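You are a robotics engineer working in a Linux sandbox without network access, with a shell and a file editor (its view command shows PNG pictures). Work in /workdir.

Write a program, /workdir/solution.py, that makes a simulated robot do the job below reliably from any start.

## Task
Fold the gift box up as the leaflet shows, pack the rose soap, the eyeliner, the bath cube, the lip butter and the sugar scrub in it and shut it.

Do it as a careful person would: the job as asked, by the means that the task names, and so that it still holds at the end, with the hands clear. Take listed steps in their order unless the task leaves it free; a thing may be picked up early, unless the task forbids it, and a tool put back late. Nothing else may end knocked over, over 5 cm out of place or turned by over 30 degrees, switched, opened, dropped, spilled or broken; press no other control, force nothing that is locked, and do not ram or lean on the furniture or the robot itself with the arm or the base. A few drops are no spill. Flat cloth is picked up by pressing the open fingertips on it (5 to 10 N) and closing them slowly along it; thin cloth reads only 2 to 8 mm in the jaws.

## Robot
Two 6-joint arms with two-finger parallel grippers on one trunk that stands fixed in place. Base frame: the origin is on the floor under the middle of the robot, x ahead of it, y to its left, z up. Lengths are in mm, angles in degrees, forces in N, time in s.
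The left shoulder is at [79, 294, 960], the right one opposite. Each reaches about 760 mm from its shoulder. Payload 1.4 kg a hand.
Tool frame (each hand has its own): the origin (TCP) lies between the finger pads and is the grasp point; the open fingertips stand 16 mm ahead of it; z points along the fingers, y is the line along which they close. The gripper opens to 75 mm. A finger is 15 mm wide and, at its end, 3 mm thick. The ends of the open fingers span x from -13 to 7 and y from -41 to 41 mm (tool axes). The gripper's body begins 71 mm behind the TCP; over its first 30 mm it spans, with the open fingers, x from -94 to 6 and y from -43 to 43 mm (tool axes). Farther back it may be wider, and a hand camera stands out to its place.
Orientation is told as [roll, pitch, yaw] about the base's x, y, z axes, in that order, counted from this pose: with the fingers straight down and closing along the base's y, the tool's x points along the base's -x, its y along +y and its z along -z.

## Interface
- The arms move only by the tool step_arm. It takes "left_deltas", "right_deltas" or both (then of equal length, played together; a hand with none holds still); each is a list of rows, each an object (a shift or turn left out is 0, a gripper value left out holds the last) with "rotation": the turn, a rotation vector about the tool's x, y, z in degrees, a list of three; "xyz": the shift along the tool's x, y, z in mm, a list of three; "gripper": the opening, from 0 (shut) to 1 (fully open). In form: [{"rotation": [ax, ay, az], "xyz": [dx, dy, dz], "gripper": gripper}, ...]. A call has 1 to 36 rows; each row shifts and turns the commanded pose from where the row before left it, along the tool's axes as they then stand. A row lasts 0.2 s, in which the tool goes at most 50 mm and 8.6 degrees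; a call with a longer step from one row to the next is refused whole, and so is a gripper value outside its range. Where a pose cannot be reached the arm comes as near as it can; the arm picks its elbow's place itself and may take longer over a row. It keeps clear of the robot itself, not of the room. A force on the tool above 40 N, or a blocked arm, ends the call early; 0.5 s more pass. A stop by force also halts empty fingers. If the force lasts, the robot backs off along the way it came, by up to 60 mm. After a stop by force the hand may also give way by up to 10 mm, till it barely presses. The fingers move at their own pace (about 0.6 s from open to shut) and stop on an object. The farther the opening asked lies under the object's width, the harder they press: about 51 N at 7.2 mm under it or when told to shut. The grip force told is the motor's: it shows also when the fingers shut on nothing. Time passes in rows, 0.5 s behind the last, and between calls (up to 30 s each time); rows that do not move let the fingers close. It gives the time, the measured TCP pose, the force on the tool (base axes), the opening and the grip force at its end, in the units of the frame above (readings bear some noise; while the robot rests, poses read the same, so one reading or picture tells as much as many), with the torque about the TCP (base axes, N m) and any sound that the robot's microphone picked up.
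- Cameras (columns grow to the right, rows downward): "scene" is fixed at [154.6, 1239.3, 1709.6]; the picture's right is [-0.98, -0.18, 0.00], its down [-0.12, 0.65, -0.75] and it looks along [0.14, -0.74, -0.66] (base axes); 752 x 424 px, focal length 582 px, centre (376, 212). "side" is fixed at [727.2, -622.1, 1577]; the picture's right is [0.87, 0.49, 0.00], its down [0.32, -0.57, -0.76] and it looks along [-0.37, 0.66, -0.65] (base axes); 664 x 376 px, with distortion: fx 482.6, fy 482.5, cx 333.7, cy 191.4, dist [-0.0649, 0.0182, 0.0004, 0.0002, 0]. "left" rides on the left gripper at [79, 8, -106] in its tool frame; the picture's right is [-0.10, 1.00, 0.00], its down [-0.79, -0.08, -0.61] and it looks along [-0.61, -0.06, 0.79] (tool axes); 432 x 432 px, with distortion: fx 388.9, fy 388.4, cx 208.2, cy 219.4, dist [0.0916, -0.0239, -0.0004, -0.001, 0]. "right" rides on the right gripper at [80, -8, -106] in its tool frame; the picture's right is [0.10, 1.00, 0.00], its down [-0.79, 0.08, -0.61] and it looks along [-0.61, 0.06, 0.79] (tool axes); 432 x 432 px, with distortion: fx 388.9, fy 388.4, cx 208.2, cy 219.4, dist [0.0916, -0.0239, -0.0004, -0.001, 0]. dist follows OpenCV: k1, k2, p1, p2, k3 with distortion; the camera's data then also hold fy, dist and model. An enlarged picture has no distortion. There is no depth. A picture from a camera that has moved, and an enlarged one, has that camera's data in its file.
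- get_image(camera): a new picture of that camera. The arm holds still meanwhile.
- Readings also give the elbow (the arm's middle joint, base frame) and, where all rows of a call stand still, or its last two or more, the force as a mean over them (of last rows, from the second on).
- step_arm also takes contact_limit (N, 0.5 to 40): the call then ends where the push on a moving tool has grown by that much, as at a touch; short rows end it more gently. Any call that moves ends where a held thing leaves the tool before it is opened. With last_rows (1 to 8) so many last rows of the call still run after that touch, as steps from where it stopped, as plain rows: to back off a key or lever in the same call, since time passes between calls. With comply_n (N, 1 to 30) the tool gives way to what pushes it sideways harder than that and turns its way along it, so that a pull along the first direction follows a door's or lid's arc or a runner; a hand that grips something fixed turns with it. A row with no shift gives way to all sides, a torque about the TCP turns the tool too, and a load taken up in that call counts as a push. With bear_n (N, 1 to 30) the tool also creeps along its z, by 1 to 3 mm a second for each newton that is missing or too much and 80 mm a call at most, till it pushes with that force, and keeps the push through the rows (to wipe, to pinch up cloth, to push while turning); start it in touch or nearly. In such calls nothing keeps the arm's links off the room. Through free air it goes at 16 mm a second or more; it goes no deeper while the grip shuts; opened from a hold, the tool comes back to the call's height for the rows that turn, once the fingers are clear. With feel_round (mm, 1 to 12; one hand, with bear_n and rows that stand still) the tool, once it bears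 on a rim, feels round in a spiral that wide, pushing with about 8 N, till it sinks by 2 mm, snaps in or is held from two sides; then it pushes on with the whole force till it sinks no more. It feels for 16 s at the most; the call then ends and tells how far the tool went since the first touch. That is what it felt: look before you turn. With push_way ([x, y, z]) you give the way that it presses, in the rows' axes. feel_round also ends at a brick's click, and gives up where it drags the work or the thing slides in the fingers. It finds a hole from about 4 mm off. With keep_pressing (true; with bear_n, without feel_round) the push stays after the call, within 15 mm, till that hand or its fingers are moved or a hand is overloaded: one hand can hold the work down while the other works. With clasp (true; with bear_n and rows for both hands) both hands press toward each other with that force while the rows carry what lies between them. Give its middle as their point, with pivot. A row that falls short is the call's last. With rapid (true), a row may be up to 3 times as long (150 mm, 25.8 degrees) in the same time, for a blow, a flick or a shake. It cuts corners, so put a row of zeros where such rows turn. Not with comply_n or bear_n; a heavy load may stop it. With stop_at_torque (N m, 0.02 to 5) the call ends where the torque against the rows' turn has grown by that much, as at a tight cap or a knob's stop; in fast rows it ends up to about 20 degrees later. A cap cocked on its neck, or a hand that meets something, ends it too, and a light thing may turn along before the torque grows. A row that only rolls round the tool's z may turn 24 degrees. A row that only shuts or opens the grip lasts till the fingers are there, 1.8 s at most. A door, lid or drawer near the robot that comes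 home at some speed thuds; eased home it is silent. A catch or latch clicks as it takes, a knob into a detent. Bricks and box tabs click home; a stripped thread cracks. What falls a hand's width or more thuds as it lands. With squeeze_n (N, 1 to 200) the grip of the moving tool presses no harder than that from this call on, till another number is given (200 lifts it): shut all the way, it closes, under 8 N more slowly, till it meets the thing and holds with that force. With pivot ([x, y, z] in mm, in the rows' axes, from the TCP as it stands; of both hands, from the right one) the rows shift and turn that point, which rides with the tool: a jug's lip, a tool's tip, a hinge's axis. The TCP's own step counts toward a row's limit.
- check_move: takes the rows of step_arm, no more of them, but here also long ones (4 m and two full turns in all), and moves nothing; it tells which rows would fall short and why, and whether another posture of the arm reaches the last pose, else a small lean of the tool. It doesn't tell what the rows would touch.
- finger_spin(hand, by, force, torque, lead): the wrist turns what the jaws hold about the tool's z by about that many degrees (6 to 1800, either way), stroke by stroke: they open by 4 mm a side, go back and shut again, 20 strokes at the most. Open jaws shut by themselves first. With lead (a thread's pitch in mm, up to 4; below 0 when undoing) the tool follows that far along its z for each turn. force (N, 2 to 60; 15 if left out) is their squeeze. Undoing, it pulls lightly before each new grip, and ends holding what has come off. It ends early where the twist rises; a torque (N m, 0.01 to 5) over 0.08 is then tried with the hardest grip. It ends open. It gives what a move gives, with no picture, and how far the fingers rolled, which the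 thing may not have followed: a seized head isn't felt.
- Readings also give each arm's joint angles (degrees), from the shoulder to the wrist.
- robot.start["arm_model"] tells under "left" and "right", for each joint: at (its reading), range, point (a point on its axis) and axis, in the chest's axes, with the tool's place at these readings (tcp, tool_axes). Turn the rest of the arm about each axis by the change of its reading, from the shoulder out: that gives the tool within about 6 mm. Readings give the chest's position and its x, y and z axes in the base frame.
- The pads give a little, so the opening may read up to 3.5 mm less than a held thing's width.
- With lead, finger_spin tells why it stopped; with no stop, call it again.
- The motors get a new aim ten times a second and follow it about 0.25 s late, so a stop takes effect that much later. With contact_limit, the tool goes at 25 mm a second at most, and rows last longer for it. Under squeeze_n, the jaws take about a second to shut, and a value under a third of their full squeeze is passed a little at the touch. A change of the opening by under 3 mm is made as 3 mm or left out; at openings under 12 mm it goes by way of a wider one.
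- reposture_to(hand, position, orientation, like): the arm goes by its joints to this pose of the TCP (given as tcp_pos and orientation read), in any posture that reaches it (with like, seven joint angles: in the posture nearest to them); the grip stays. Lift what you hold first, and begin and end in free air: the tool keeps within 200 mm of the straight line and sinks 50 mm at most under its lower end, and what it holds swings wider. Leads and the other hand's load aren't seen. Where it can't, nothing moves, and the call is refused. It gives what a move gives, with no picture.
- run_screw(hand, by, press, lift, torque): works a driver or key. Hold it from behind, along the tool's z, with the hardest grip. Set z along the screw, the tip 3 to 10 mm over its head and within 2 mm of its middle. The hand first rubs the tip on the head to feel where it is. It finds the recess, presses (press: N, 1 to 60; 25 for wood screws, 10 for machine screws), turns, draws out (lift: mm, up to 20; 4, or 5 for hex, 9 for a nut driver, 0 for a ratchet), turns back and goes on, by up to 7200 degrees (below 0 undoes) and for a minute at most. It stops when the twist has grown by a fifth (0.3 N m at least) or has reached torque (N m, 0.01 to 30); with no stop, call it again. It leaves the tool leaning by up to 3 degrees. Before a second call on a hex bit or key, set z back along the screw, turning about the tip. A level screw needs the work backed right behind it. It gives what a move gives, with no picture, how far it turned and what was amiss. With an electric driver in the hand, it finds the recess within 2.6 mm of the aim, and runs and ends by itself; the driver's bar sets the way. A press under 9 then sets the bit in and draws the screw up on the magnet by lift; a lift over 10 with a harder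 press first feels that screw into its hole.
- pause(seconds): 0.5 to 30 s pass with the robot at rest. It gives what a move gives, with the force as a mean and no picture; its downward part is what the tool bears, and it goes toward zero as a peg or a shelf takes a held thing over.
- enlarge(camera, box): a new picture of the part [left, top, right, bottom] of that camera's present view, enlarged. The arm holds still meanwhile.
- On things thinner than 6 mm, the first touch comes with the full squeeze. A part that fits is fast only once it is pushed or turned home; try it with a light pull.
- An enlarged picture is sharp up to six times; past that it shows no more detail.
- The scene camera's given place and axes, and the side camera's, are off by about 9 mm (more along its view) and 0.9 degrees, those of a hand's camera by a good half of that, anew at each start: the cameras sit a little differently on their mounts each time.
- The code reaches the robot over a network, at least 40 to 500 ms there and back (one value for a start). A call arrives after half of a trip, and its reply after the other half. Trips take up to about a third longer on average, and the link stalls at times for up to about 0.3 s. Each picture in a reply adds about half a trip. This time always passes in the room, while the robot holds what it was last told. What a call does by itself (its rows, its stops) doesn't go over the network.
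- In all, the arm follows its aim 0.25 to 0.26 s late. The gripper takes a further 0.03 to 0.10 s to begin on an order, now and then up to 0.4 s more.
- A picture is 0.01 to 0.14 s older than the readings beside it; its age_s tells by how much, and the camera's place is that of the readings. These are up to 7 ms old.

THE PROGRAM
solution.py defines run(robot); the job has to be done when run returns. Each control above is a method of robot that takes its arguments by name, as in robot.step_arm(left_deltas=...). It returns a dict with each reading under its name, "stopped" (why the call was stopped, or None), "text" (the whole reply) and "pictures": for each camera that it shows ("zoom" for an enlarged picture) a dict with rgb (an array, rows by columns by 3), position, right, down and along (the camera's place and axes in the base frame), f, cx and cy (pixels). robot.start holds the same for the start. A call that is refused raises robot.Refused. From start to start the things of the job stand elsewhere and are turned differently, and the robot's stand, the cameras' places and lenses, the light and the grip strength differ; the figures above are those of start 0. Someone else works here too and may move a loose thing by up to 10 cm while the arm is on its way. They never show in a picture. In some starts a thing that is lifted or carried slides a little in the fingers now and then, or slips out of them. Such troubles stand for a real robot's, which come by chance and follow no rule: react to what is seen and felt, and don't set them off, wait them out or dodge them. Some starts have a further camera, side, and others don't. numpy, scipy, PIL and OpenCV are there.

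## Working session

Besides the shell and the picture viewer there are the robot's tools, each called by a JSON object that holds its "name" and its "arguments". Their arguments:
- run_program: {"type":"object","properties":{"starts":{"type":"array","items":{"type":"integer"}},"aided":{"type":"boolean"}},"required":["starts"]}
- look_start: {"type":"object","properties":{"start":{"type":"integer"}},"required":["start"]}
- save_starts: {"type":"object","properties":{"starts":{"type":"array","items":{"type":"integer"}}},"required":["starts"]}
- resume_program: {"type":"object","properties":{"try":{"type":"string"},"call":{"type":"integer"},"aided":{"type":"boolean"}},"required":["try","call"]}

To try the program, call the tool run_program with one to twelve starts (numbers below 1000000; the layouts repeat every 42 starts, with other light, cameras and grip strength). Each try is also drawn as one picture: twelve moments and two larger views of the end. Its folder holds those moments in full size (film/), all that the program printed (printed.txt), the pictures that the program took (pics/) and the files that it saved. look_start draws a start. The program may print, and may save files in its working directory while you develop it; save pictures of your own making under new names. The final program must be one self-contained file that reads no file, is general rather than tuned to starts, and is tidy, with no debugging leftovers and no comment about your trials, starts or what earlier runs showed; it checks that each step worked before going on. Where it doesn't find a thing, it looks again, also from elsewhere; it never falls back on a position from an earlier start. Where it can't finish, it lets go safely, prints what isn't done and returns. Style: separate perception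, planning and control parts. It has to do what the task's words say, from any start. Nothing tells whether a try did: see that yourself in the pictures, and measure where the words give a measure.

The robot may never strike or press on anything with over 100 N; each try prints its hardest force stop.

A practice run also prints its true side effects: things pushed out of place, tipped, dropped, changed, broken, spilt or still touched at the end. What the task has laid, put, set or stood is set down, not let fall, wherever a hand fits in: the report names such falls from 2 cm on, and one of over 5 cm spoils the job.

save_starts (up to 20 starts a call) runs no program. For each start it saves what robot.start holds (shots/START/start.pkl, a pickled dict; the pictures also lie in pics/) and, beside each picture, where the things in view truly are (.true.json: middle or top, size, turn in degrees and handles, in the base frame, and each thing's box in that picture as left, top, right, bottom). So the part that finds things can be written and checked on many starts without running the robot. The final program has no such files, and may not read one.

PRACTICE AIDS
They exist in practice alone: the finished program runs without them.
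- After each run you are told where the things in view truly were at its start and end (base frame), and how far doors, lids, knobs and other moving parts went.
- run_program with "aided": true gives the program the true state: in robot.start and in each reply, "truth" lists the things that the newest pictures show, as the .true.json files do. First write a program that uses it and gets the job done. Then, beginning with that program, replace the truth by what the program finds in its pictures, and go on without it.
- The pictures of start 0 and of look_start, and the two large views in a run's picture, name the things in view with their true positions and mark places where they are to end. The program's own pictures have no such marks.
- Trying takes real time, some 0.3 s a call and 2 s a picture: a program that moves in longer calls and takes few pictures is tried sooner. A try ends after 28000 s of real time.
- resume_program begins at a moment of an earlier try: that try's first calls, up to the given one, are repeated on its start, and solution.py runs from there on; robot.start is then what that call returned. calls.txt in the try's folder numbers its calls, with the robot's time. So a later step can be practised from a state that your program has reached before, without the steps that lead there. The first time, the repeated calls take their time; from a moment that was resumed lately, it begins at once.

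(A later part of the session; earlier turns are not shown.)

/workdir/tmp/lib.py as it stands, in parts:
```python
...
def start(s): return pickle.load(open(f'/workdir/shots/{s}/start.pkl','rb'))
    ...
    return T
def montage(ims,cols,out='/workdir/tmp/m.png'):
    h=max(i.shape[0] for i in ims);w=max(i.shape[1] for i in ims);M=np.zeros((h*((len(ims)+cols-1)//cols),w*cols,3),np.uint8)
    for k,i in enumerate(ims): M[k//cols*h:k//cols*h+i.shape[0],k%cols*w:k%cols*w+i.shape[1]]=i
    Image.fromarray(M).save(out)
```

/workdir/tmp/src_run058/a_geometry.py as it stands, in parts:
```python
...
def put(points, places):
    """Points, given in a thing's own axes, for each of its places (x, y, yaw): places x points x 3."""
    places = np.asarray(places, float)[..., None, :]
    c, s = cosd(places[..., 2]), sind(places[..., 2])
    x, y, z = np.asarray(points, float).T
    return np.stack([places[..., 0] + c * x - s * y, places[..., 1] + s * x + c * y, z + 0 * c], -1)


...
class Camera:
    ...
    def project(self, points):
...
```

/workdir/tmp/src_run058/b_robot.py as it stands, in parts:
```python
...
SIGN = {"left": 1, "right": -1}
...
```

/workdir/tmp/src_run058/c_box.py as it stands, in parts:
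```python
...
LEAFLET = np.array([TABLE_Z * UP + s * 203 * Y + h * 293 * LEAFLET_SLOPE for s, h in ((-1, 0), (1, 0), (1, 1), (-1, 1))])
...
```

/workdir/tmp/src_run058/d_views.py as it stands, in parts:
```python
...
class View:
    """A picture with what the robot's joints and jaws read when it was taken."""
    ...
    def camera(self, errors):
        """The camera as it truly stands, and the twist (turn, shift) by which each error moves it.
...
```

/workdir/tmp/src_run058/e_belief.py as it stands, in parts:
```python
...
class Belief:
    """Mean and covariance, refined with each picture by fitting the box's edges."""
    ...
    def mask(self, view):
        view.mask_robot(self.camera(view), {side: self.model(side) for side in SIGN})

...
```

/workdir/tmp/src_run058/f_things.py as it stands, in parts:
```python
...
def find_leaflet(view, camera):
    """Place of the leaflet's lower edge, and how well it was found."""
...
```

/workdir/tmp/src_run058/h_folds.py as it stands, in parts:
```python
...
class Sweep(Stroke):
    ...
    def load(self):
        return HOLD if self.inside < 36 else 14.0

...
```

```bash
cd /workdir && cat src/c_box.py src/d_views.py
```

```text
# ======================================================================================
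# Models: the box
# ======================================================================================
# The flat blank has the axes u (to the box's right) and v (to its back); w is across the card.

CARD = 3.0
FLOOR_Z = TABLE_Z + CARD


@dataclass(frozen=True, eq=False)
class Panel:
    """A convex panel. Its first side is the crease to its parent; `cut` lists its cut edges as polylines."""
    parent: str
    hinge: tuple
    outward: tuple
    outline: tuple
    cut: tuple

    def mirrored(self, parent):
        def flip(points):
            return tuple((-u, v) for u, v in points)
        return Panel(parent, *flip((self.hinge, self.outward)), flip(self.outline), tuple(map(flip, self.cut)))


def _panels():
    def both(*lines):
        return lines + tuple(tuple((-u, v) for u, v in line) for line in lines)

    def trapezium(a, b):
        return ((-a[0], a[1]), a, b, (-b[0], b[1]))

    def ear(s):
        rim = ((132.7, 84.6 * s), (132.7, 123.5 * s), (122.4, 143.5 * s), (84.4, 143.5 * s), (84.4, 84.6 * s))
        return Panel("right side", (108.0, 83.2 * s), (0, s), ((84.4, 83.2 * s), (132.7, 83.2 * s)) + rim[1:-1], (rim,))

    wing = ((77.6, 145.7), (85.9, 147.7), (94.7, 153.3), (104.6, 164.0), (113.3, 177.8), (122.2, 195.8),
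            (122.2, 278.6), (77.6, 296.3))
    right = {
        "side": Panel("base", (81.5, 0.0), (1, 0), ((81.5, -84.6), (81.5, 84.6), (134.6, 84.6), (134.6, -84.6)),
                      (((134.6, -84.6), (134.6, 84.6)),)),
        "front ear": ear(-1), "back ear": ear(1),
        "wing": Panel("lid", (76.8, 237.0), (1, 0), wing[-1:] + wing[:-1], (wing,))}
    panels = {
        "base": Panel(None, (0.0, 0.0), (0, 1), trapezium((81.5, -86.5), (81.5, 86.5)), ()),
        "front": Panel("base", (0.0, -86.5), (0, -1), trapezium((82.8, -86.5), (82.8, -141.0)),
                       both(((82.8, -88.0), (82.8, -141.0)))),
        "top": Panel("front", (0.0, -139.5), (0, -1), trapezium((79.0, -139.5), (79.0, -146.3)), ()),
        "inner": Panel("top", (0.0, -146.3), (0, -1), trapezium((79.0, -146.3), (76.0, -197.4)),
                       both(((79.0, -146.3), (76.0, -197.4), (63.0, -197.4)), ((60.1, -200.5), (29.5, -200.5)))
                       + (((26.0, -197.4), (-26.0, -197.4)),)),
        "back": Panel("base", (0.0, 86.5), (0, 1), trapezium((81.7, 86.5), (81.7, 139.8)),
                      both(((81.7, 88.0), (81.7, 139.8)))),
        "lid": Panel("back", (0.0, 139.5), (0, 1), trapezium((77.4, 139.5), (77.4, 302.4)), ()),
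        "tuck": Panel("lid", (0.0, 302.4), (0, 1), trapezium((72.1, 302.4), (60.5, 347.3)),
                      (((72.1, 304.0), (60.5, 347.3), (-60.5, 347.3), (-72.1, 304.0)),))}
    for name, panel in right.items():
        panels["right " + name] = panel
        panels["left " + name] = panel.mirrored(panel.parent.replace("right", "left"))
    return panels


PANELS = _panels()
NAMES = list(PANELS)
INDEX = {name: i for i, name in enumerate(NAMES)}
SLOTS = [((s * 26.8, -81.7), (s * 62.5, -81.7), (s * 62.5, -78.0), (s * 26.8, -78.0)) for s in (1, -1)]
_PLANES = [polygon_planes(panel.outline) for panel in PANELS.values()]
SIDE_NORMALS = np.array([np.resize(n, (8, 2)) for n, _ in _PLANES])
SIDE_OFFSETS = np.array([np.resize(d, 8) for _, d in _PLANES])


class Box:
    """The box's state: x, y and yaw of its base, then the angle of each crease."""

    def __init__(self, values):
        self.values = np.array(values, float)
        self.axes = turn(UP * self.values[2])
        self.centre = flat(self.values, TABLE_Z + CARD / 2)
        rotations, origins = [self.axes], [self.centre]
        for name, angle in zip(NAMES[1:], self.values[3:]):
            panel = PANELS[name]
            rotation, origin = rotations[INDEX[panel.parent]], origins[INDEX[panel.parent]]
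            hinge = flat(panel.hinge)
            bent = rotation @ turn([panel.outward[1] * angle, -panel.outward[0] * angle, 0])
            rotations.append(bent)
            origins.append(origin + (rotation - bent) @ hinge)
        self.rotations, self.origins = np.array(rotations), np.array(origins)

    @classmethod
    def blank(cls, x, y, yaw):
        return cls([x, y, yaw] + [0] * (len(NAMES) - 1))

    @staticmethod
    def slot(name):
        return 2 + INDEX[name]

    def __getitem__(self, name):
        return self.values[self.slot(name)]

    @property
    def place(self):
        return self.values[:3]

    def moved(self, place):
        return Box(np.concatenate([place, self.values[3:]]))

    def bent(self, angles):
        values = self.values.copy()
        for name, angle in angles.items():
            values[self.slot(name)] = angle
        return Box(values)

    def at(self, u, v, height=0.0):
        """A point in the base's axes, at a height over the table."""
        return flat(self.centre + self.axes @ [u, v, 0], TABLE_Z + height)

    def local(self, points):
        return (points - flat(self.centre, TABLE_Z)) @ self.axes

    def level(self, place):
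        """What a thing at a place lies on: the box's floor or the table."""
        return FLOOR_Z if np.abs(self.local(flat(place))[:2]).max() < 80 else TABLE_Z

    def on(self, name, u, v, w=0.0):
        """Where a point of the flat blank is now."""
        return self.origins[INDEX[name]] + self.rotations[INDEX[name]] @ [u, v, w]

    def carry(self, owners, points):
        return self.origins[owners] + np.einsum("nij,nj->ni", self.rotations[owners], points)

    def in_panels(self, points):
        """Points in the axes of each panel: panels x 3 x points."""
        return self.rotations.transpose(0, 2, 1) @ (np.ascontiguousarray(points.T) - self.origins[..., None])

    @staticmethod
    def beyond_outline(local):
        """How far points, given for each panel, lie outside its outline."""
        return (SIDE_NORMALS @ local[:, :2] - SIDE_OFFSETS[..., None]).max(1)

    def distances(self, points):
        """Distance of points to each panel: panels x points."""
        local = self.in_panels(points)
        return np.sqrt(np.maximum(self.beyond_outline(local), 0)**2 + local[:, 2]**2) - CARD / 2

    def crossings(self, eye, points):
        """Where the rays from `eye` through points meet each panel, in mm behind the points (inf: not at all)."""
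        start = self.in_panels(eye[None])
        way = self.in_panels(points) - start
        share = -start[:, 2] / np.where(np.abs(way[:, 2]) < 1e-6, 1e-6, way[:, 2])
        hit = (self.beyond_outline(start + way * share[:, None]) < 0) & (share > 0)
        return np.where(hit, (share - 1) * np.linalg.norm(points - eye, axis=1), np.inf)

    def corners(self, names=NAMES):
        return np.vstack([self.origins[INDEX[name]] + PANELS[name].outline @ self.rotations[INDEX[name], :, :2].T for name in names])


# ======================================================================================
# Models: the other things on the table
# ======================================================================================

LEAFLET_SLOPE = np.array([cosd(60), 0.0, sind(60)])
LEAFLET = np.array([TABLE_Z * UP + s * 203 * Y + h * 293 * LEAFLET_SLOPE for s, h in ((-1, 0), (1, 0), (1, 1), (-1, 1))])


def beyond_leaflet(points, place):
    """Distance to the wedge that the leaflet's stand fills."""
    local = (points - flat(place, TABLE_Z)) @ turn(UP * place[2])
    depth, width, _ = LEAFLET[2]
    return np.max([local @ cross(LEAFLET_SLOPE, Y), local[..., 0] - depth - 15, np.abs(local[..., 1]) - width], 0)


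@dataclass(eq=False)
class Gift:
    """A gift: its size and range of hues (none for black), and once it is found its place (x, y, yaw) and level."""
    name: str
    size: tuple
    round: bool
    hues: tuple
    place: np.ndarray = None
    level: float = TABLE_Z
    set_down: bool = False

    @property
    def radius(self):
        return self.size[0] / 2 if self.round else np.hypot(*self.size[:2]) / 2

    @property
    def period(self):
        return 90 if self.size[0] == self.size[1] else 180

    @property
    def middle(self):
        return flat(self.place, self.level + self.size[2] / 2)

    def found(self, place, level):
        """Take a new place; of the turns that look alike, the one nearest to the last is kept."""
        if self.place is not None:
            place = flat(place, self.place[2] + (0 if self.round else wrap(place[2] - self.place[2], self.period)))
        self.place, self.level = place, level

    def rim(self):
        """Points around its foot and the outward directions there, in its own axes."""
        if self.round:
            outward = np.array([heading(angle) for angle in range(0, 360, 15)])
            return outward * self.radius, outward
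        outward = np.repeat([X, Y, -X, -Y], 6, 0)
        along = np.cross(UP, outward) * np.tile(np.linspace(-0.8, 0.8, 6), 4)[:, None]
        return (outward + along) * self.size / 2, outward

    def top(self, places):
        """Points around its top and in the middle, when it lies on the table at each of some places."""
        return put(np.r_[self.rim()[0], [[0, 0, 0]]] + UP * (TABLE_Z + self.size[2]), places)

    def distance(self, points):
        local = (points - flat(self.place, self.level)) @ turn(UP * self.place[2])
        if self.round:
            local = np.stack([np.hypot(local[..., 0], local[..., 1]), 0 * local[..., 0], local[..., 2]], -1)
        high = np.multiply(self.size, [0.5, 0.5, 1])
        return beyond_box(local, high * [-1, -1, 0], high)


def all_gifts():
    return [Gift("rose soap", (60, 40, 20), False, (305, 361)), Gift("eyeliner", (75, 20, 18), False, None),
            Gift("bath cube", (38, 38, 20), False, (85, 200)), Gift("lip butter", (38, 38, 19), True, (33, 70)),
            Gift("sugar scrub", (42, 42, 20), True, (200, 232))]


class Table:
    """The part of the table's top that is known to be there: between the things on it, as it stands about square to the robot."""
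    DIRECTIONS = np.array([heading(side + skew) for side in range(0, 360, 90) for skew in (-8, 0, 8)])

    def __init__(self, box, leaflet, gifts):
        points = np.vstack([box.corners(["base"]), box.at(0, 220), put(LEAFLET, leaflet), [gift.middle for gift in gifts]])
        self.reaches = (points @ self.DIRECTIONS.T).max(0)

    def beyond(self, points):
        return (points @ self.DIRECTIONS.T - self.reaches).max(-1)


# ======================================================================================
# Perception: pictures
# ======================================================================================

FINGER_CORNERS = np.array([[9, -2, 3], [9, 5, 3], [-9, -2, 3], [-9, 5, 3], [9, 29, -62], [-58, -2, -54], [-96, -2, -78],
                           [-96, 24, -78], [9, -2, -80], [9, 30, -80]], float)
FINGERTIP = np.array([7.0, 1.5, 0.0])
PINK = np.array([1, -2, 1], np.float32)


def between(values, low, high, soft):
    """1 well inside a range, 0 well outside it."""
    return np.clip(np.minimum(values - low, high - values) / soft + 0.5, 0, 1)


class View:
    """A picture with what the robot's joints and jaws read when it was taken."""

    def __init__(self, name, picture, postures, openings):
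        self.name, self.told, self.postures, self.openings = name, Camera.of(picture), postures, openings
        if name in SIGN:
            hand = hand_pose(name, postures[name])
            self.mount = Pose((self.told.position - hand.point) @ hand.axes, hand.axes.T @ self.told.axes)
        self.rgb = cv2.GaussianBlur(picture["rgb"].astype(np.float32), (0, 0), 0.8)
        self.tone = np.ascontiguousarray(self.rgb[..., 2])
        glare = np.clip((self.tone - 205) / 50, 0, 1) * (self.rgb[..., 0] > 242)
        self.pinkness = cv2.blur(np.log(self.rgb + 8) @ PINK + 0.2 * glare * (self.rgb[..., 1] < 0.93 * self.tone), (3, 3))
        relative = (self.rgb + 8) / cv2.GaussianBlur(self.rgb + 8, (0, 0), 4)
        self.detail = np.dstack([relative @ PINK, relative[..., 1]])
        self.free = np.ones_like(self.tone)

    def camera(self, errors):
        """The camera as it truly stands, and the twist (turn, shift) by which each error moves it.

        A camera has six errors of its mount: shift and turn. A hand's camera has its arm's errors before these.
        """
        camera, twists = self.told, []
        if self.name in SIGN:
            model, posture = ArmModel(self.name, errors), self.postures[self.name]
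            pose = model.pose(posture)
            camera, twists = camera.placed(pose.at(self.mount.point), pose.axes @ self.mount.axes), model.twists(posture)
        camera = camera.nudged(errors[-6:])
        twists += [[0, 0, 0, *axis] for axis in camera.axes.T]
        twists += [np.radians([*axis, *cross(camera.position, axis)]) for axis in camera.axes.T]
        return camera, np.array(twists)

    def moved(self, postures):
        """The view that this hand's camera would have with the arms in other postures, for planning."""
        view = copy.copy(self)
        view.postures = postures
        return view

    def mask_robot(self, camera, models):
        """Mark the pixels that the robot may cover."""
        self.free = np.ones_like(self.tone)
        for side, model in models.items():
            if side == self.name:
                pose = model.pose(self.postures[side])
                for jaw in (-1, 1):
                    corners = (FINGER_CORNERS + Y * self.openings[side] / 2) * [1, jaw, 1] @ pose.axes.T + pose.point
                    outline = cv2.convexHull(camera.project(corners).astype(np.int32))
                    cv2.fillConvexPoly(self.free, outline, 0)
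                    cv2.polylines(self.free, [outline], True, 0, 8)
                self.free[-int(0.2 * camera.size[1]):] = 0
                continue
            centres = model.spheres(self.postures[side], self.openings[side])
            for pixel, depth, radius in zip(camera.project(centres), camera.depth(centres), RADII):
                if depth > 40:
                    cv2.circle(self.free, pixel.astype(int), int((radius + 10) * camera.focal[0] / depth), 0, -1)

    def usable(self, camera, pixels):
        return camera.shows(pixels) & (sample_image(self.free, pixels) > 0.99)

    def contrast(self, edges, pixels, normals, shifts):
        """How well the picture shows some edges when they are shifted along their normals: about 1 where it does."""
        places = pixels[:, None] + shifts[..., None] * normals[:, None]
        taps = np.array([[s * normals + t * normals[:, ::-1] * [1, -1] for t in (-2.5, 0, 2.5)] for s in (-1.3, 1.3)])
        before, after = sample_image(self.detail, places + taps[..., None, :]).mean(1)
        weights = np.stack([5 * (edges.kind != SHADE), edges.shade * np.choose(edges.kind, (2, 0, 3))], 1)
        card = between(sample_image(self.pinkness, places - 3.5 * normals[:, None]), 0.3, np.inf, 0.14)
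        return ((before - after) * weights[:, None]).sum(-1) * card

    def fingertip(self, pixel):
        """The end of a finger that stands dark against the card near a pixel, or None."""
        left, top = np.maximum(np.round(pixel).astype(int) - 28, 0)
        tone, pinkness = (image[top:top + 56, left:left + 56] for image in (self.tone, self.pinkness))
        card = (pinkness > 0.33) & (tone > 75)
        if not card[:4].all() or card[:40, [0, -1]].mean() < 0.9:
            return None
        level = (np.median(tone[:4]) + tone.min()) / 2
        count, labels = cv2.connectedComponents((tone < level).astype(np.uint8))
        rows, columns = np.nonzero(labels)
        if count != 2 or not 6 < rows.min() < 44:
            return None
        end = rows < rows.min() + 4
        return np.array([left + columns[end].mean(), top + rows.min() - 0.5])


def rim_points(corners, inset, count=14):
    """Pairs of points just inside and just outside a convex outline."""
    inside, outside = [], []
    for a, b in zip(corners, np.roll(corners, -1, 0)):
        along, inward = unit(b - a), corners.mean(0) - a
        inward = unit(inward - along * (inward @ along))
        points = a + np.outer((np.arange(count) + 0.5) / count, b - a)
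        inside.append(points + inset * inward)
        outside.append(points - inset * inward)
    return np.vstack(inside), np.vstack(outside)


def outline_scores(view, camera, image, inside, outside, places, cap=1.0):
    """For each place of a rigid thing, how much higher the image is inside its outline than outside: -1 to 1."""
    a, b = (camera.project(put(points, places)) for points in (inside, outside))
    step = np.clip((sample_image(image, a) - sample_image(image, b)) / cap, -1, 1)
    return (step * view.usable(camera, a) * view.usable(camera, b)).mean(1)


def _edge_samples():
    """Rows of panel, point, outward direction and crease (0 for a cut edge), every 6 mm along all edges."""
    rows = []

    def add(name, line, outward_of, crease=0):
        for a, b in zip(map(flat, line), map(flat, line[1:])):
            outward = unit(cross(b - a, UP))
            outward *= np.sign(outward @ outward_of(a))
            count = max(1, round(np.linalg.norm(b - a) / 6))
            rows.extend((INDEX[name], a + (b - a) * (i + 0.5) / count, outward, crease) for i in range(count))

    for name, panel in PANELS.items():
        middle = flat(np.mean(panel.outline, 0))
        for line in panel.cut:
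            add(name, line, lambda point: point - middle)
        if panel.parent:
            add(name, panel.outline[:2], lambda point: -flat(panel.outward), INDEX[name])
            add(panel.parent, panel.outline[:2], lambda point: flat(panel.outward), INDEX[name])
    for slot in SLOTS:
        add("base", slot + slot[:1], lambda point: flat(np.mean(slot, 0)) - point)
    return [np.array(column) for column in zip(*rows)]


EDGE_PANEL, EDGE_POINT, EDGE_OUTWARD, EDGE_CREASE = _edge_samples()
BELOW = np.eye(len(NAMES), dtype=bool)  # BELOW[a, b]: panel b moves with the crease of panel a
for _name in NAMES[1:]:
    BELOW[:, INDEX[_name]] |= BELOW[:, INDEX[PANELS[_name].parent]]
OUTLINE, CUT_FACE, SHADE = range(3)


@dataclass
class Edges:
    """Places where a camera should see a face of the card end: against the room, at a cut face, or against a darker face.

    The less a face looks upward, the darker it is; `shade` tells by how much the far side of an edge is darker.
    """
    panel: np.ndarray
    points: np.ndarray
    away: np.ndarray
    kind: np.ndarray
    shade: np.ndarray
    cut: np.ndarray

    @classmethod
    def of(cls, box, eye, panels=None):
        chosen = slice(None) if panels is None else panels[EDGE_PANEL]
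        panel, cut = EDGE_PANEL[chosen], EDGE_CREASE[chosen] == 0
        inner = np.sign(box.in_panels(eye[None])[:, 2])
        faces = box.rotations[:, :, 2] * inner
        outward, face = np.einsum("nij,nj->ni", box.rotations[panel], EDGE_OUTWARD[chosen]), faces[panel]
        mitre = np.tan(np.radians(np.r_[0, np.clip(box.values[3:], 0, 110)] / 2))[EDGE_CREASE[chosen], None] * CARD / 2
        middle = box.carry(panel, EDGE_POINT[chosen]) - outward * mitre * np.where(inner[panel] > 0, 1, -0.4)
        sight = unit(eye - middle)
        facing, cut_seen = (face * sight).sum(1), (outward * sight).sum(1) * cut
        away = unit(outward * facing[:, None] - face * (outward * sight).sum(1, keepdims=True) + 1e-9)
        near, far = middle + face * CARD / 2, middle - face * CARD / 2
        within = box.crossings(eye, np.where(cut[:, None], near, middle) - 1.2 * away)
        beyond = box.crossings(eye, np.where(cut_seen[:, None] > 0, far, near) + away * (2.5 - cut[:, None]))
        open_air, gap = np.isinf(beyond.min(0)), beyond.min(0)
        shown = (within.argmin(0) == panel) & np.isfinite(within.min(0)) & ((gap > 0) | ~cut & (gap > -12))
        behind = np.where(open_air, 0, faces[beyond.argmin(0), 2].clip(0))
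        shade, slot, strip = face[:, 2].clip(0) - behind, cut & (panel == 0), cut_seen > 0.35
        kind = np.select([slot, open_air, strip], [SHADE, OUTLINE, CUT_FACE], SHADE)
        shade = np.select([slot, strip], [1, face[:, 2].clip(0)], shade)
        first = shown & ((kind != SHADE) | (np.where(cut, np.abs(shade), shade) > 0.3))
        second = strip & ~slot & ~open_air & (gap > 1) & (box.crossings(eye, middle + outward).min(0) > -2)
        parts = ((panel, panel), (near, far), (away, -away), (kind, 0 * kind + CUT_FACE), (shade, behind), (cut, cut))
        return cls(*[np.concatenate([a[first], b[second]]) for a, b in parts])

    def only(self, keep):
        return Edges(*[values[keep] for values in vars(self).values()])

    def seen(self, view, camera):
        """The edges that lie in the picture, their pixels and normals there, and how far they move there for each mm."""
        pixels = camera.project(self.points)
        keep = view.usable(camera, pixels) & (camera.depth(self.points) > 40)
        edges = self.only(keep)
        slopes = (camera.project(edges.points[:, None] + np.eye(3)) - pixels[keep, None]).transpose(0, 2, 1)
        normals = unit(np.einsum("nij,nj->ni", slopes, edges.away) + 1e-9)
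        return edges, pixels[keep], normals, np.einsum("ni,nij->nj", normals, slopes)


def box_twists(box):
    """The twist by which each of the box's values moves the panels below it."""
    twists = [[0, 0, 0, *X], [0, 0, 0, *Y], np.radians([*UP, *cross(box.centre, UP)])]
    for name in NAMES[1:]:
        panel = PANELS[name]
        axis = box.rotations[INDEX[name]] @ cross(flat(panel.outward), UP)
        twists.append(np.radians([*axis, *cross(box.on(name, *panel.hinge), axis)]))
    return np.array(twists)


def twist_slopes(points, gradients, twists):
    """Change of measurements with given gradients when their points are moved by each twist."""
    return np.hstack([np.cross(points, gradients), gradients]) @ twists.T
```

```bash
cd /workdir && cat src/e_belief.py src/g_paths.py; cat tmp/t109.py
```

```text
# ======================================================================================
# Perception: one estimate of the box and of the errors of arms and cameras
# ======================================================================================

MOUNT_SPREAD, MOUNT_PLAY = [2.5, 3.5, 5.5, 0.4, 0.4, 0.4], [0.15, 0.15, 0.15, 0.02, 0.02, 0.02]
ARM_SPREAD = [10.0, 5.0, 2.5, 0.45, 0.7, 0.6, 0.8, 0.8, 2.6, 1.3, 2.8] + MOUNT_SPREAD
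ARM_PLAY = np.array([0.1, 0.1, 0.1, 0.01, 0.01, 0.1, 0.04, 0.04, 0.1, 0.1, 0.06] + MOUNT_PLAY)
FIXED_SPREAD = [6.0, 6.0, 10.0, 0.7, 0.7, 0.7]
FIXED_PLAY = np.array([0.3, 0.3, 0.5, 0.02, 0.02, 0.02])
BOX_VALUES = 2 + len(NAMES)
_ENDS = np.cumsum([0, BOX_VALUES] + 2 * [len(ARM_SPREAD)] + 2 * [len(FIXED_SPREAD)])
BLOCKS = {name: slice(*_ENDS[i:i + 2]) for i, name in enumerate(("box", "left", "right", "scene", "side"))}
EDGE_STEP = 0.3
GOOD_FIT = 0.6
DOUBT = 6.0
# The angles that are tried for a crease. The low back wall shows little by itself, so it is tried together with the lid.
SWEEPS = {("front",): grid([50], [50], [1.5]),
          ("back", "lid"): np.array([(back, lid) for back, lid in grid((46, 44), (44, 52), (4, 0.9)) if -48 < lid - back < 24])}
SWEEPS.update({(name,): np.arange(-14 if "ear" in name else 0, 126, 2.0)[:, None]
               for name in NAMES[1:] if name not in ("front", "top", "back", "lid")})


class Belief:
    """Mean and covariance, refined with each picture by fitting the box's edges."""

    def __init__(self):
        spread = [200, 200, 40] + [0.2] * (BOX_VALUES - 3) + 2 * ARM_SPREAD + 2 * FIXED_SPREAD
        self.mean, self.covariance = np.zeros(len(spread)), np.diag(np.square(spread))
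        self.evidence, self.support = {}, {}

    @property
    def box(self):
        return Box(self.mean[:BOX_VALUES])

    def spread(self, name):
        return np.sqrt(self.covariance[Box.slot(name), Box.slot(name)])

    def model(self, side):
        return ArmModel(side, self.mean[BLOCKS[side]])

    def camera(self, view):
        return view.camera(self.mean[BLOCKS[view.name]])[0]

    def mask(self, view):
        view.mask_robot(self.camera(view), {side: self.model(side) for side in SIGN})

    def loosen(self, slots, spreads):
        self.covariance[slots, slots] += np.square(spreads)

    def expect_angle(self, name, angle, spread):
        slot = Box.slot(name)
        self.mean[slot] = angle
        self.covariance[slot], self.covariance[:, slot] = 0, 0
        self.loosen(slot, spread)
        self.evidence[name], self.support[name] = 0, 0

    def expect(self, angles=None, place=None, shift=8.0):
        """Allow for what a hand's work may have done to the box; `angles` gives mean and spread for some creases."""
        self.mean[:3] = self.box.place if place is None else place
        self.loosen([0, 1, 2], [shift, shift, 0.35 * shift])
        self.evidence, self.support = {}, {}
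        self.loosen(np.arange(3, BOX_VALUES), np.where(self.mean[3:BOX_VALUES] > 8, 0.7, 0.3))
        for name, (angle, spread) in (angles or {}).items():
            self.expect_angle(name, angle, spread)

    def drop_doubts(self):
        """Take the creases that no picture has shown to be as they were."""
        for name in NAMES[1:]:
            if self.spread(name) > 2.5:
                self.expect_angle(name, self.box[name], 2.5)

    def find_blank(self, view):
        """Search the whole table for the flat blank; tells how well it was found."""
        self.mask(view)
        camera = self.camera(view)
        points, outward = outline_of(Box.blank(0, 0, 0), UP * 1e5, None, 3)
        place, score = np.array([430.0, 200, 0]), 0
        for inset, reach, step in ((22, (240, 360, 180), (30, 30, 9)), (8, (32, 32, 9), (8, 8, 3))):
            places = grid(place, reach, step)
            scores = card_scores(view, camera, points, inset * outward, places)
            place, score = places[scores.argmax()], scores.max()
        self.mean[:3] = place
        return score

    def update(self, view):
        """Fit a picture; gives the share of the expected edges that it shows. A poor fit changes nothing.

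        The box is first searched for, as far as the doubt about it goes.
        """
        self.mask(view)
        block, play = BLOCKS[view.name], ARM_PLAY if view.name in SIGN else FIXED_PLAY
        size, known = len(self.mean), copy.deepcopy(self)
        state = np.concatenate([self.mean, 0 * play])
        state[:3] = self._search_place(view)
        share = 0.0
        for radius in (12, 8, 5, None, 5, 3.5, 3, 3):
            camera, twists = view.camera(state[block] + state[size:])
            box = Box(state[:BOX_VALUES])
            if radius is None:
                state[:BOX_VALUES] = known._search_angles(view, camera, box).values
                continue
            prior = np.concatenate([known.mean, 0 * play])
            weights = linalg.block_diag(np.linalg.inv(known.covariance), np.diag(play**-2))
            edges, pixels, normals, gradients = Edges.of(box, camera.position, known.sure_panels()).seen(view, camera)
            if len(pixels) < 15:
                return 0.0
            offsets, found = self._nearest_steps(view, edges, pixels, normals, radius)
            slopes = np.zeros((len(offsets), len(state)))
            slopes[:, :BOX_VALUES] = twist_slopes(edges.points, gradients, box_twists(box))
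            slopes[:, 3:BOX_VALUES] *= BELOW[1:, edges.panel].T
            slopes[:, block] = slopes[:, size:] = -twist_slopes(edges.points, gradients, twists)
            noise = np.hypot(max(radius / 5, 0.6), np.linalg.norm(gradients, axis=1) * np.where(edges.cut, 0.55 - 0.3 * edges.shade, 0.9))
            tips = self._fingertip_terms(view, camera, twists, state)
            step = np.zeros_like(state)
            for _ in range(5):
                misfit = (offsets - slopes @ step) / noise
                trust = found / (1 + (misfit / 1.5)**2)**2 / noise**2 / 5
                information = weights + slopes.T @ (slopes * trust[:, None]) + tips[0]
                step = np.linalg.solve(information, slopes.T @ (trust * offsets) + tips[1] + weights @ (prior - state))
            state += step
            if radius <= 5:
                share = np.mean(found & (np.abs(misfit) < 2.5)) + 1e-6
        if share > GOOD_FIT:
            self.evidence, self.support = known.evidence, known.support
            self.mean, self.covariance = state[:size], np.linalg.inv(information)[:size, :size]
        return share

    def promise(self, view):
        """How much a view would tell: the gain in information, and more if it shows panels that are in doubt."""
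        block, box = BLOCKS[view.name], self.box
        camera, twists = view.camera(self.mean[block])
        self.mask(view)
        edges, _, _, gradients = Edges.of(box, camera.position).seen(view, camera)
        moving = twist_slopes(edges.points, gradients, box_twists(box))
        moving[:, 3:] *= BELOW[1:, edges.panel].T
        slopes = np.hstack([moving, -twist_slopes(edges.points, gradients, twists)]) / 2
        slots = np.r_[BLOCKS["box"], block]
        play = np.diag(np.r_[np.zeros(BOX_VALUES), ARM_PLAY if view.name in SIGN else FIXED_PLAY]**2)
        gain = np.linalg.slogdet(np.eye(len(slots)) + slopes.T @ slopes @ (self.covariance[np.ix_(slots, slots)] + play))[1]
        gain -= np.linalg.slogdet(np.eye(len(slots)) + slopes.T @ slopes @ play)[1]
        telling = (np.abs(moving[:, 3:]) > 0.25)[edges.cut].sum(0)
        return gain / 2 + 2 * np.tanh(telling / 20)[self.doubts()[3:] > 2].sum()

    def doubts(self):
        """The spread of the box's values, as far as it doesn't come from the errors of arms and cameras."""
        return np.sqrt(np.diag(np.linalg.inv(np.linalg.inv(self.covariance)[:BOX_VALUES, :BOX_VALUES])))

    def sure_panels(self, given=()):
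        doubtful = np.array([False] + [self.spread(name) > DOUBT and name not in given for name in NAMES[1:]])
        return ~BELOW[doubtful].any(0)

    @staticmethod
    def _nearest_steps(view, edges, pixels, normals, radius):
        shifts = np.arange(-radius - 1, radius + 1.1, 0.5)
        contrast = view.contrast(edges, pixels, normals, shifts[None])
        best = np.clip((contrast * np.exp(-0.5 * (shifts / radius)**2)).argmax(1), 1, len(shifts) - 2)
        before, peak, after = (contrast[np.arange(len(best)), best + k] for k in (-1, 0, 1))
        fine = np.clip(0.5 * (before - after) / np.minimum(before - 2 * peak + after, -1e-6), -1, 1)
        return shifts[best] + 0.5 * fine + 0.2, peak > EDGE_STEP

    def _fingertip_terms(self, view, camera, twists, state):
        """What the fingertips in a hand's own picture tell about its camera's mount."""
        information, pull = np.zeros((len(state), len(state))), np.zeros(len(state))
        if view.name in SIGN and view.openings[view.name] > JAWS - 3:
            block = BLOCKS[view.name]
            pose = ArmModel(view.name, state[block] + state[len(self.mean):]).pose(view.postures[view.name])
            for jaw in (-1, 1):
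                tip = pose.at((FINGERTIP + Y * view.openings[view.name] / 2) * [1, jaw, 1])
                pixel = camera.project(tip)
                found = view.fingertip(pixel)
                if found is not None:
                    slopes = np.zeros((2, len(state)))
                    gradients = (camera.project(tip + np.eye(3)) - pixel).T
                    slopes[:, block.stop - 6:block.stop] = -twist_slopes(tip, gradients, twists[-6:])
                    trust = 0.2 / (1 + np.sum((found - pixel)**2) / 100)
                    information += trust * slopes.T @ slopes
                    pull += trust * slopes.T @ (found - pixel)
        return information, pull

    def _search_place(self, view):
        camera, twists = view.camera(self.mean[BLOCKS[view.name]])
        box = self.box
        edges, _, _, gradients = Edges.of(box, camera.position, self.sure_panels()).seen(view, camera)
        if np.sum(edges.kind == OUTLINE) < 15:
            return box.place
        slopes = np.zeros((len(gradients), len(self.mean)))
        slopes[:, :3] = twist_slopes(edges.points, gradients, box_twists(box)[:3])
        slopes[:, BLOCKS[view.name]] = -twist_slopes(edges.points, gradients, twists)
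        doubt = np.sqrt(((slopes @ self.covariance) * slopes).sum(1)) / np.linalg.norm(gradients, axis=1)
        reach = min(2.5 * np.percentile(doubt, 80), 130)
        points, outward = outline_of(box, camera.position, self.sure_panels(), 2)
        place = box.place
        while reach > 3:
            step = max(reach / 6, 2)
            places = grid(place, (reach, reach, min(reach / 3.5, 25)), (step, step, step / 2.5))
            scores = card_scores(view, camera, points, (0.5 * step + 1.5) * outward, places)
            place = places[(scores * (1 - 0.1 * np.linalg.norm((places - place)[:, :2], axis=1) / reach)).argmax()]
            reach = 1.5 * step if step > 2 else 0
        unmoved, moved = (edge_support(view, camera, state, self.sure_panels()) for state in (box, box.moved(place)))
        return box.place if unmoved > max(moved, 0) else place

    def _search_angles(self, view, camera, box):
        """Try each crease that is in doubt through its range, and take the angle once the pictures so far agree on one.

        A crease also comes into doubt when the pictures lack its panel's edges.
        """
        for names, angles in SWEEPS.items():
            first, step = names[0], angles[1, -1] - angles[0, -1]
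            if not self.sure_panels()[INDEX[PANELS[first].parent]]:
                continue
            if max(map(self.spread, names)) <= DOUBT:
                self.support[first] = self.support.get(first, 0) + edge_support(view, camera, box, np.isin(NAMES, names))
                if self.support[first] > -6:
                    continue
                for name in names:
                    self.expect_angle(name, box[name], 15)
            panels = self.sure_panels(names)
            self.evidence[first] = self.evidence.get(first, 0) + np.array(
                [edge_support(view, camera, box.bent(dict(zip(names, row))), panels, BELOW[INDEX[first]]) for row in angles])
            whole, own = self.evidence[first].T
            scores = whole - np.minimum(sum(((column - box[name]) / self.spread(name))**2 for name, column in zip(names, angles.T)), 5)
            likely = scores > scores.max() - 4
            if own[scores.argmax()] > 4 and np.ptp(angles[likely], axis=0).max() < 10.5 * step:
                found = dict(zip(names, np.average(angles, 0, np.exp(scores - scores.max()) * likely)))
                for name, angle in found.items():
                    self.expect_angle(name, angle, 2.5 * step)
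                box = box.bent(found)
        return box


def outline_of(box, eye, panels, stride):
    """Points on the box's outline against the room, and the directions out of it, in the box's own axes."""
    edges = Edges.of(box, eye, panels)
    edges = edges.only(np.flatnonzero(edges.kind == OUTLINE)[::stride])
    return box.local(edges.points) + UP * TABLE_Z, edges.away @ box.axes


def card_scores(view, camera, points, outward, places):
    return outline_scores(view, camera, view.pinkness.clip(0.2, 0.5), points - outward, points + outward, places, 0.25)


def edge_support(view, camera, box, panels, part=None):
    """How many more of the edges of some panels a picture shows than it lacks."""
    edges, pixels, normals, gradients = Edges.of(box, camera.position, panels).seen(view, camera)
    shifts = np.outer(0.7 + 1.2 * np.linalg.norm(gradients, axis=1), np.linspace(-1, 1, 5))
    shown = np.clip(view.contrast(edges, pixels, normals, shifts).max(1) / (2 * EDGE_STEP), 0, 1) - 0.55
    return shown.sum() if part is None else (shown.sum(), shown[part[edges.panel]].sum())


# ======================================================================================
# Planning: free space
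# ======================================================================================

NO_FORCE = np.zeros(3)
JOINT_COST = np.array([1.0, 1.0, 0.9, 0.6, 0.5, 0.3])
PARKED = np.array([-65.0, -5.0, 100.0, 70.0, 90.0, 0.0])


@dataclass(frozen=True, eq=False)
class Step:
    """A point on a hand's way: its true pose, its opening, and the force that a point of it presses with."""
    pose: Pose
    opening: float
    force: np.ndarray = field(default_factory=NO_FORCE.copy)
    contact: np.ndarray = field(default_factory=NO_FORCE.copy)

    def shifted(self, shift):
        return replace(self, pose=self.pose.shifted(shift))

    def pressing(self, force):
        return replace(self, force=force)

    def toward(self, other, share):
        return Step(self.pose.toward(other.pose, share), *[(1 - share) * getattr(self, name) + share * getattr(other, name)
                                                           for name in ("opening", "force", "contact")])

    def line(self, other, count):
        return [self.toward(other, (i + 1) / count) for i in range(count)]


@dataclass(frozen=True, eq=False)
class Plan:
    """Moves, one after the other or side by side, and what they cost; none if the work can't be done."""
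    cost: float = np.inf
    moves: tuple = ()


def finger_lead(axes, toward, depth):
    """How far the shut fingers, at a depth behind their end, stand ahead of that end in a direction."""
    way = toward @ axes
    return depth * (0.84 * max(-way[0], 0) + 0.16 * abs(way[1]) - way[2])


def fingertip_at(point, axes, toward, force=0.0):
    """The step at which the shut fingers, pushing toward a direction, touch a point."""
    contact = np.clip(30 * toward @ axes, [-7, -2.5, 0], [7, 2.5, 0])
    return Step(Pose.placing(contact, point, axes), 0.0, force * toward, contact)


def between_arms(centres, others):
    """Distance of spheres' centres to the spheres of the other arm, beyond a margin."""
    return (spatial.distance.cdist(centres.reshape(-1, 3), others) - RADII).min(1).reshape(centres.shape[:-1]) - 22


@dataclass(frozen=True, eq=False)
class World:
    """What the arms have to keep clear of."""
    box: Box
    leaflet: np.ndarray
    gifts: list
    models: dict
    postures: dict
    openings: dict
    doubts: dict
    table: Table = None

    def with_arm(self, side, posture, opening):
        return replace(self, postures={**self.postures, side: posture}, openings={**self.openings, side: opening})

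    def alone(self, side):
        return self.with_arm(OTHER[side], None, 0)

    def without(self, *gifts):
        return replace(self, gifts=[gift for gift in self.gifts if gift not in gifts])

    def beyond_things(self, point):
        return min(self.box.distances(point[None]).min(), beyond_leaflet(point, self.leaflet) - 20,
                   *[gift.distance(point) for gift in self.gifts])

    def rooms(self, side, postures, opening, work=None):
        """The room between an arm and each panel or other thing, beyond the margins: things x postures.

        `work` names the panels that the fingers of a working hand may touch; they may touch the table, too.
        """
        postures, free = np.atleast_2d(postures), work is None
        centres = self.models[side].spheres(postures, opening)
        radii = RADII + self.doubts[side]
        panels = np.full((len(NAMES), *centres.shape[:2]), 100.0)
        low = centres[..., 2] - radii < self.box.corners()[:, 2].max() + 60
        touched = np.outer(np.isin(NAMES, work or ()), np.broadcast_to(FINGERS, low.shape)[low])
        panels[:, low] = np.where(touched, 100, self.box.distances(centres[low]))
        room = [*panels - (10 if free else 2), centres[..., 2] - TABLE_Z - (28 if free else np.where(FINGERS, -np.inf, 5)),
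                beyond_leaflet(centres, self.leaflet) - 20, np.where(UPPER_ARM, np.inf, beyond_trunk(centres) - 5)]
        room += [gift.distance(centres) - (10 if free else 3) for gift in self.gifts]
        if self.postures[OTHER[side]] is not None:
            other = self.models[OTHER[side]].spheres(self.postures[OTHER[side]], self.openings[OTHER[side]])
            room.append(between_arms(centres, other))
        own = np.linalg.norm(centres[:, HAND, None] - centres[:, None, UPPER_ARM], axis=-1) - RADII[HAND, None] - RADII[UPPER_ARM]
        return np.vstack([(room - radii).min(2), own.min((1, 2)) - 15, 2 * (joint_room(postures) - 3)])

    def clearance(self, side, postures, opening, work=None):
        return self.rooms(side, postures, opening, work).min(0)

    def room(self, side, steps, work=None):
        """The least room on a hand's way; negative if it can't be gone, or if it bears down where the table may end."""
        model, openings, postures = self.models[side], [step.opening for step in steps], []
        for step in steps:
            postures.append(model.posture(step.pose))
            if joint_room(postures[-1]) < 3:
                return 2 * (joint_room(postures[-1]) - 3)
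        aims = np.array([posture + model.give(posture, step.force, step.contact) for posture, step in zip(postures, steps)])
        trunk = beyond_trunk(arm_spheres(side, aims, openings)[:, ~UPPER_ARM]) - RADII[~UPPER_ARM]
        return min(self.clearance(side, postures, openings, work).min(), trunk.min() - 10, 2 * joint_room(aims).min() - 2,
                   *[32 - self.table.beyond(step.pose.at(step.contact)) for step in steps if step.force[2] < -8])

    def spheres(self, side, steps):
        model = self.models[side]
        return model.spheres(np.array([model.posture(step.pose) for step in steps]), [step.opening for step in steps])

    def effort(self, side, posture):
        """How far an arm has to turn its joints to get to a posture."""
        return np.abs((posture - self.postures[side]) * JOINT_COST).max()

    def posture(self, side, step):
        return self.models[side].posture(step.pose)

    def stiffness(self, side, step):
        return self.models[side].stiffness(self.posture(side, step))

    def route(self, side, goal, opening):
        """Postures that lead an arm to a goal through free space, or None. Near its ends it may be as close to a thing as they are."""
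        start, random = self.postures[side], np.random.default_rng(0)
        ends = np.array([start, goal])
        tight = np.minimum(self.rooms(side, ends, opening) - 1, 0)[:, None]

        def free_part(a, b):
            way = np.linspace(a, b, int(np.abs((b - a) * JOINT_COST).max() / 2) + 2)[1:]
            allowed = np.minimum((tight + 0.5 * np.abs((way[:, None] - ends) * JOINT_COST).max(-1)).min(2), 0)
            blocked = np.flatnonzero((self.rooms(side, way, opening) < allowed).any(0))
            return (way[max(blocked[0] - 2, 0)] if blocked[0] > 1 else None, False) if len(blocked) else (b, True)

        def extend(tree, target):
            branch = min(tree, key=lambda path: np.linalg.norm((path[-1] - target) * JOINT_COST))
            end, whole = free_part(branch[-1], target)
            if end is not None:
                tree.append(branch + [end])
            return end is not None, whole

        trees = [[start]], [[goal]]
        path = [start, goal] if free_part(start, goal)[1] else None
        for attempt in range(400):
            if path:
                break
            grown, met = trees[attempt % 2], trees[1 - attempt % 2]
            target = grown[0][0] + random.normal([0, -12, -6, 8, 0, 0], 6 + attempt / 6)
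            if extend(grown, np.clip(target, JOINT_LOW + 4, JOINT_HIGH - 4))[0] and extend(met, grown[-1][-1])[1]:
                path = trees[0][-1] + trees[1][-1][-2::-1]
        while path and (skips := [i for i in range(1, len(path) - 1) if free_part(path[i - 1], path[i + 1])[1]]):
            del path[skips[0]]
        return path and path[1:]


def lookouts(world, side, targets, distances, random, count=40):
    """Free postures from which a hand's camera sees one of some points, from within a range of distances."""
    postures = []
    for _ in range(15 * count):
        axes = turn([*random.uniform(-45, 45, 2), 0]) @ hand_axes(heading(random.uniform(0, 360)))
        sight = axes @ LENS_ALONG[side]
        if sight[2] < -0.55:
            eye = targets[random.integers(len(targets))] - sight * random.uniform(*distances)
            postures.append(world.models[side].posture(Pose.placing(LENS[side], eye, axes)))
    postures = np.array(postures)[joint_room(np.array(postures)) > 8]
    return postures[world.clearance(side, postures, JAWS) > 8][:count] if len(postures) else postures


def search_points(first, random):
    """Points all over the table within the arms' reach, the nearest first: a coarse net of them, then a fine one."""
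    nets = [grid((450, -60, TABLE_Z + 10), (250, 300, 0), (step, 1.2 * step, 1)) + flat(random.uniform(-20, 20, 2)) for step in (125, 50)]
    return [point for net in nets for point in sorted(net, key=lambda point: np.linalg.norm(point - first))]
exec(open('/workdir/tmp/lib.py').read())
import json,glob
from multiprocessing import Pool
def one(s):
    st=pickle.load(open(f'/workdir/shots/{s}/start.pkl','rb'));B=Belief();T={}
    for f in glob.glob(f'/workdir/shots/{s}/pics/*.true.json'):
        for t in json.load(open(f))['things']: T[t['name']]=t
    P={h:np.delete(np.array(st[h+'_joint angles'],float),2) for h in SIGN};V={n:View(n,p,P,dict(left=75,right=75)) for n,p in st['pictures'].items()}
    v=V['scene'];B.mask(v);L=find_leaflet(v,B.camera(v));res=[]
    for n in ('scene','left','right'):
        a=B.find_blank(V[n]);b=B.update(V[n]) if a>.1 else 0;res.append('%.2f/%.2f'%(a,b))
        if b>GOOD_FIT: break
    g=T.get('gift box');e=B.box.place-[*g['centre'][:2],g['yaw']] if g else np.zeros(3)
    return L,res,e,v.told.position
if __name__=='__main__':
    S=list(map(int,sys.argv[1:]));p=Pool(2);A=p.map(one,S);Z=p.map(one,[s%42 for s in S])
    for s,a,z in zip(S,A,Z): print(s,s%42,'cam',(a[3]-z[3]).astype(int),'leaf %.2f/%.2f'%(a[0][1],z[0][1]),(a[0][0]-z[0][0]).astype(int),*a[1],a[2].astype(int))
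```

```bash
cd /workdir && cat tmp/lib.py && cat > tmp/t110.py <<'EOF'
exec(open('/workdir/tmp/lib.py').read())
ims=[]
for s in map(int,sys.argv[1:]):
    st=pickle.load(open(f'/workdir/shots/{s}/start.pkl','rb'));B=Belief()
    P={h:np.delete(np.array(st[h+'_joint angles'],float),2) for h in SIGN};V={n:View(n,p,P,dict(left=75,right=75)) for n,p in st['pictures'].items()}
    for n in ('scene','side'):
        v=V[n];B.mask(v);L=find_leaflet(v,B.camera(v));im=st['pictures'][n]['rgb'].copy()
        cv2.polylines(im,[B.camera(v).project(put(LEAFLET,L[0])).astype(np.int32)],True,(255,0,0),1)
        cv2.putText(im,'%d %s %.2f %s'%(s,n,L[1],L[0].astype(int)),(5,20),0,0.7,(255,0,0),2)
        ims.append(cv2.resize(im,(600,340)))
cv2.imwrite('/workdir/tmp/m.png',np.vstack([np.hstack(ims[i:i+2]) for i in range(0,len(ims),2)])[...,::-1])
EOF
python3 tmp/t110.py 535 521 531 18
```

```text
import glob,pickle,sys
for f in sorted(glob.glob('/workdir/src/[a-y]_*.py')): exec(compile(open(f).read(),f,'exec'))
from PIL import Image
np.set_printoptions(precision=1,suppress=True,linewidth=200)
def start(s): return pickle.load(open(f'/workdir/shots/{s}/start.pkl','rb'))
def truth(s):
    import json
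    T={}
    for f in glob.glob(f'/workdir/shots/{s}/pics/*.true.json'):
        for t in json.load(open(f))['things']: T[t['name']]=t
    return T
def montage(ims,cols,out='/workdir/tmp/m.png'):
    h=max(i.shape[0] for i in ims);w=max(i.shape[1] for i in ims);M=np.zeros((h*((len(ims)+cols-1)//cols),w*cols,3),np.uint8)
    for k,i in enumerate(ims): M[k//cols*h:k//cols*h+i.shape[0],k%cols*w:k%cols*w+i.shape[1]]=i
    Image.fromarray(M).save(out)
```

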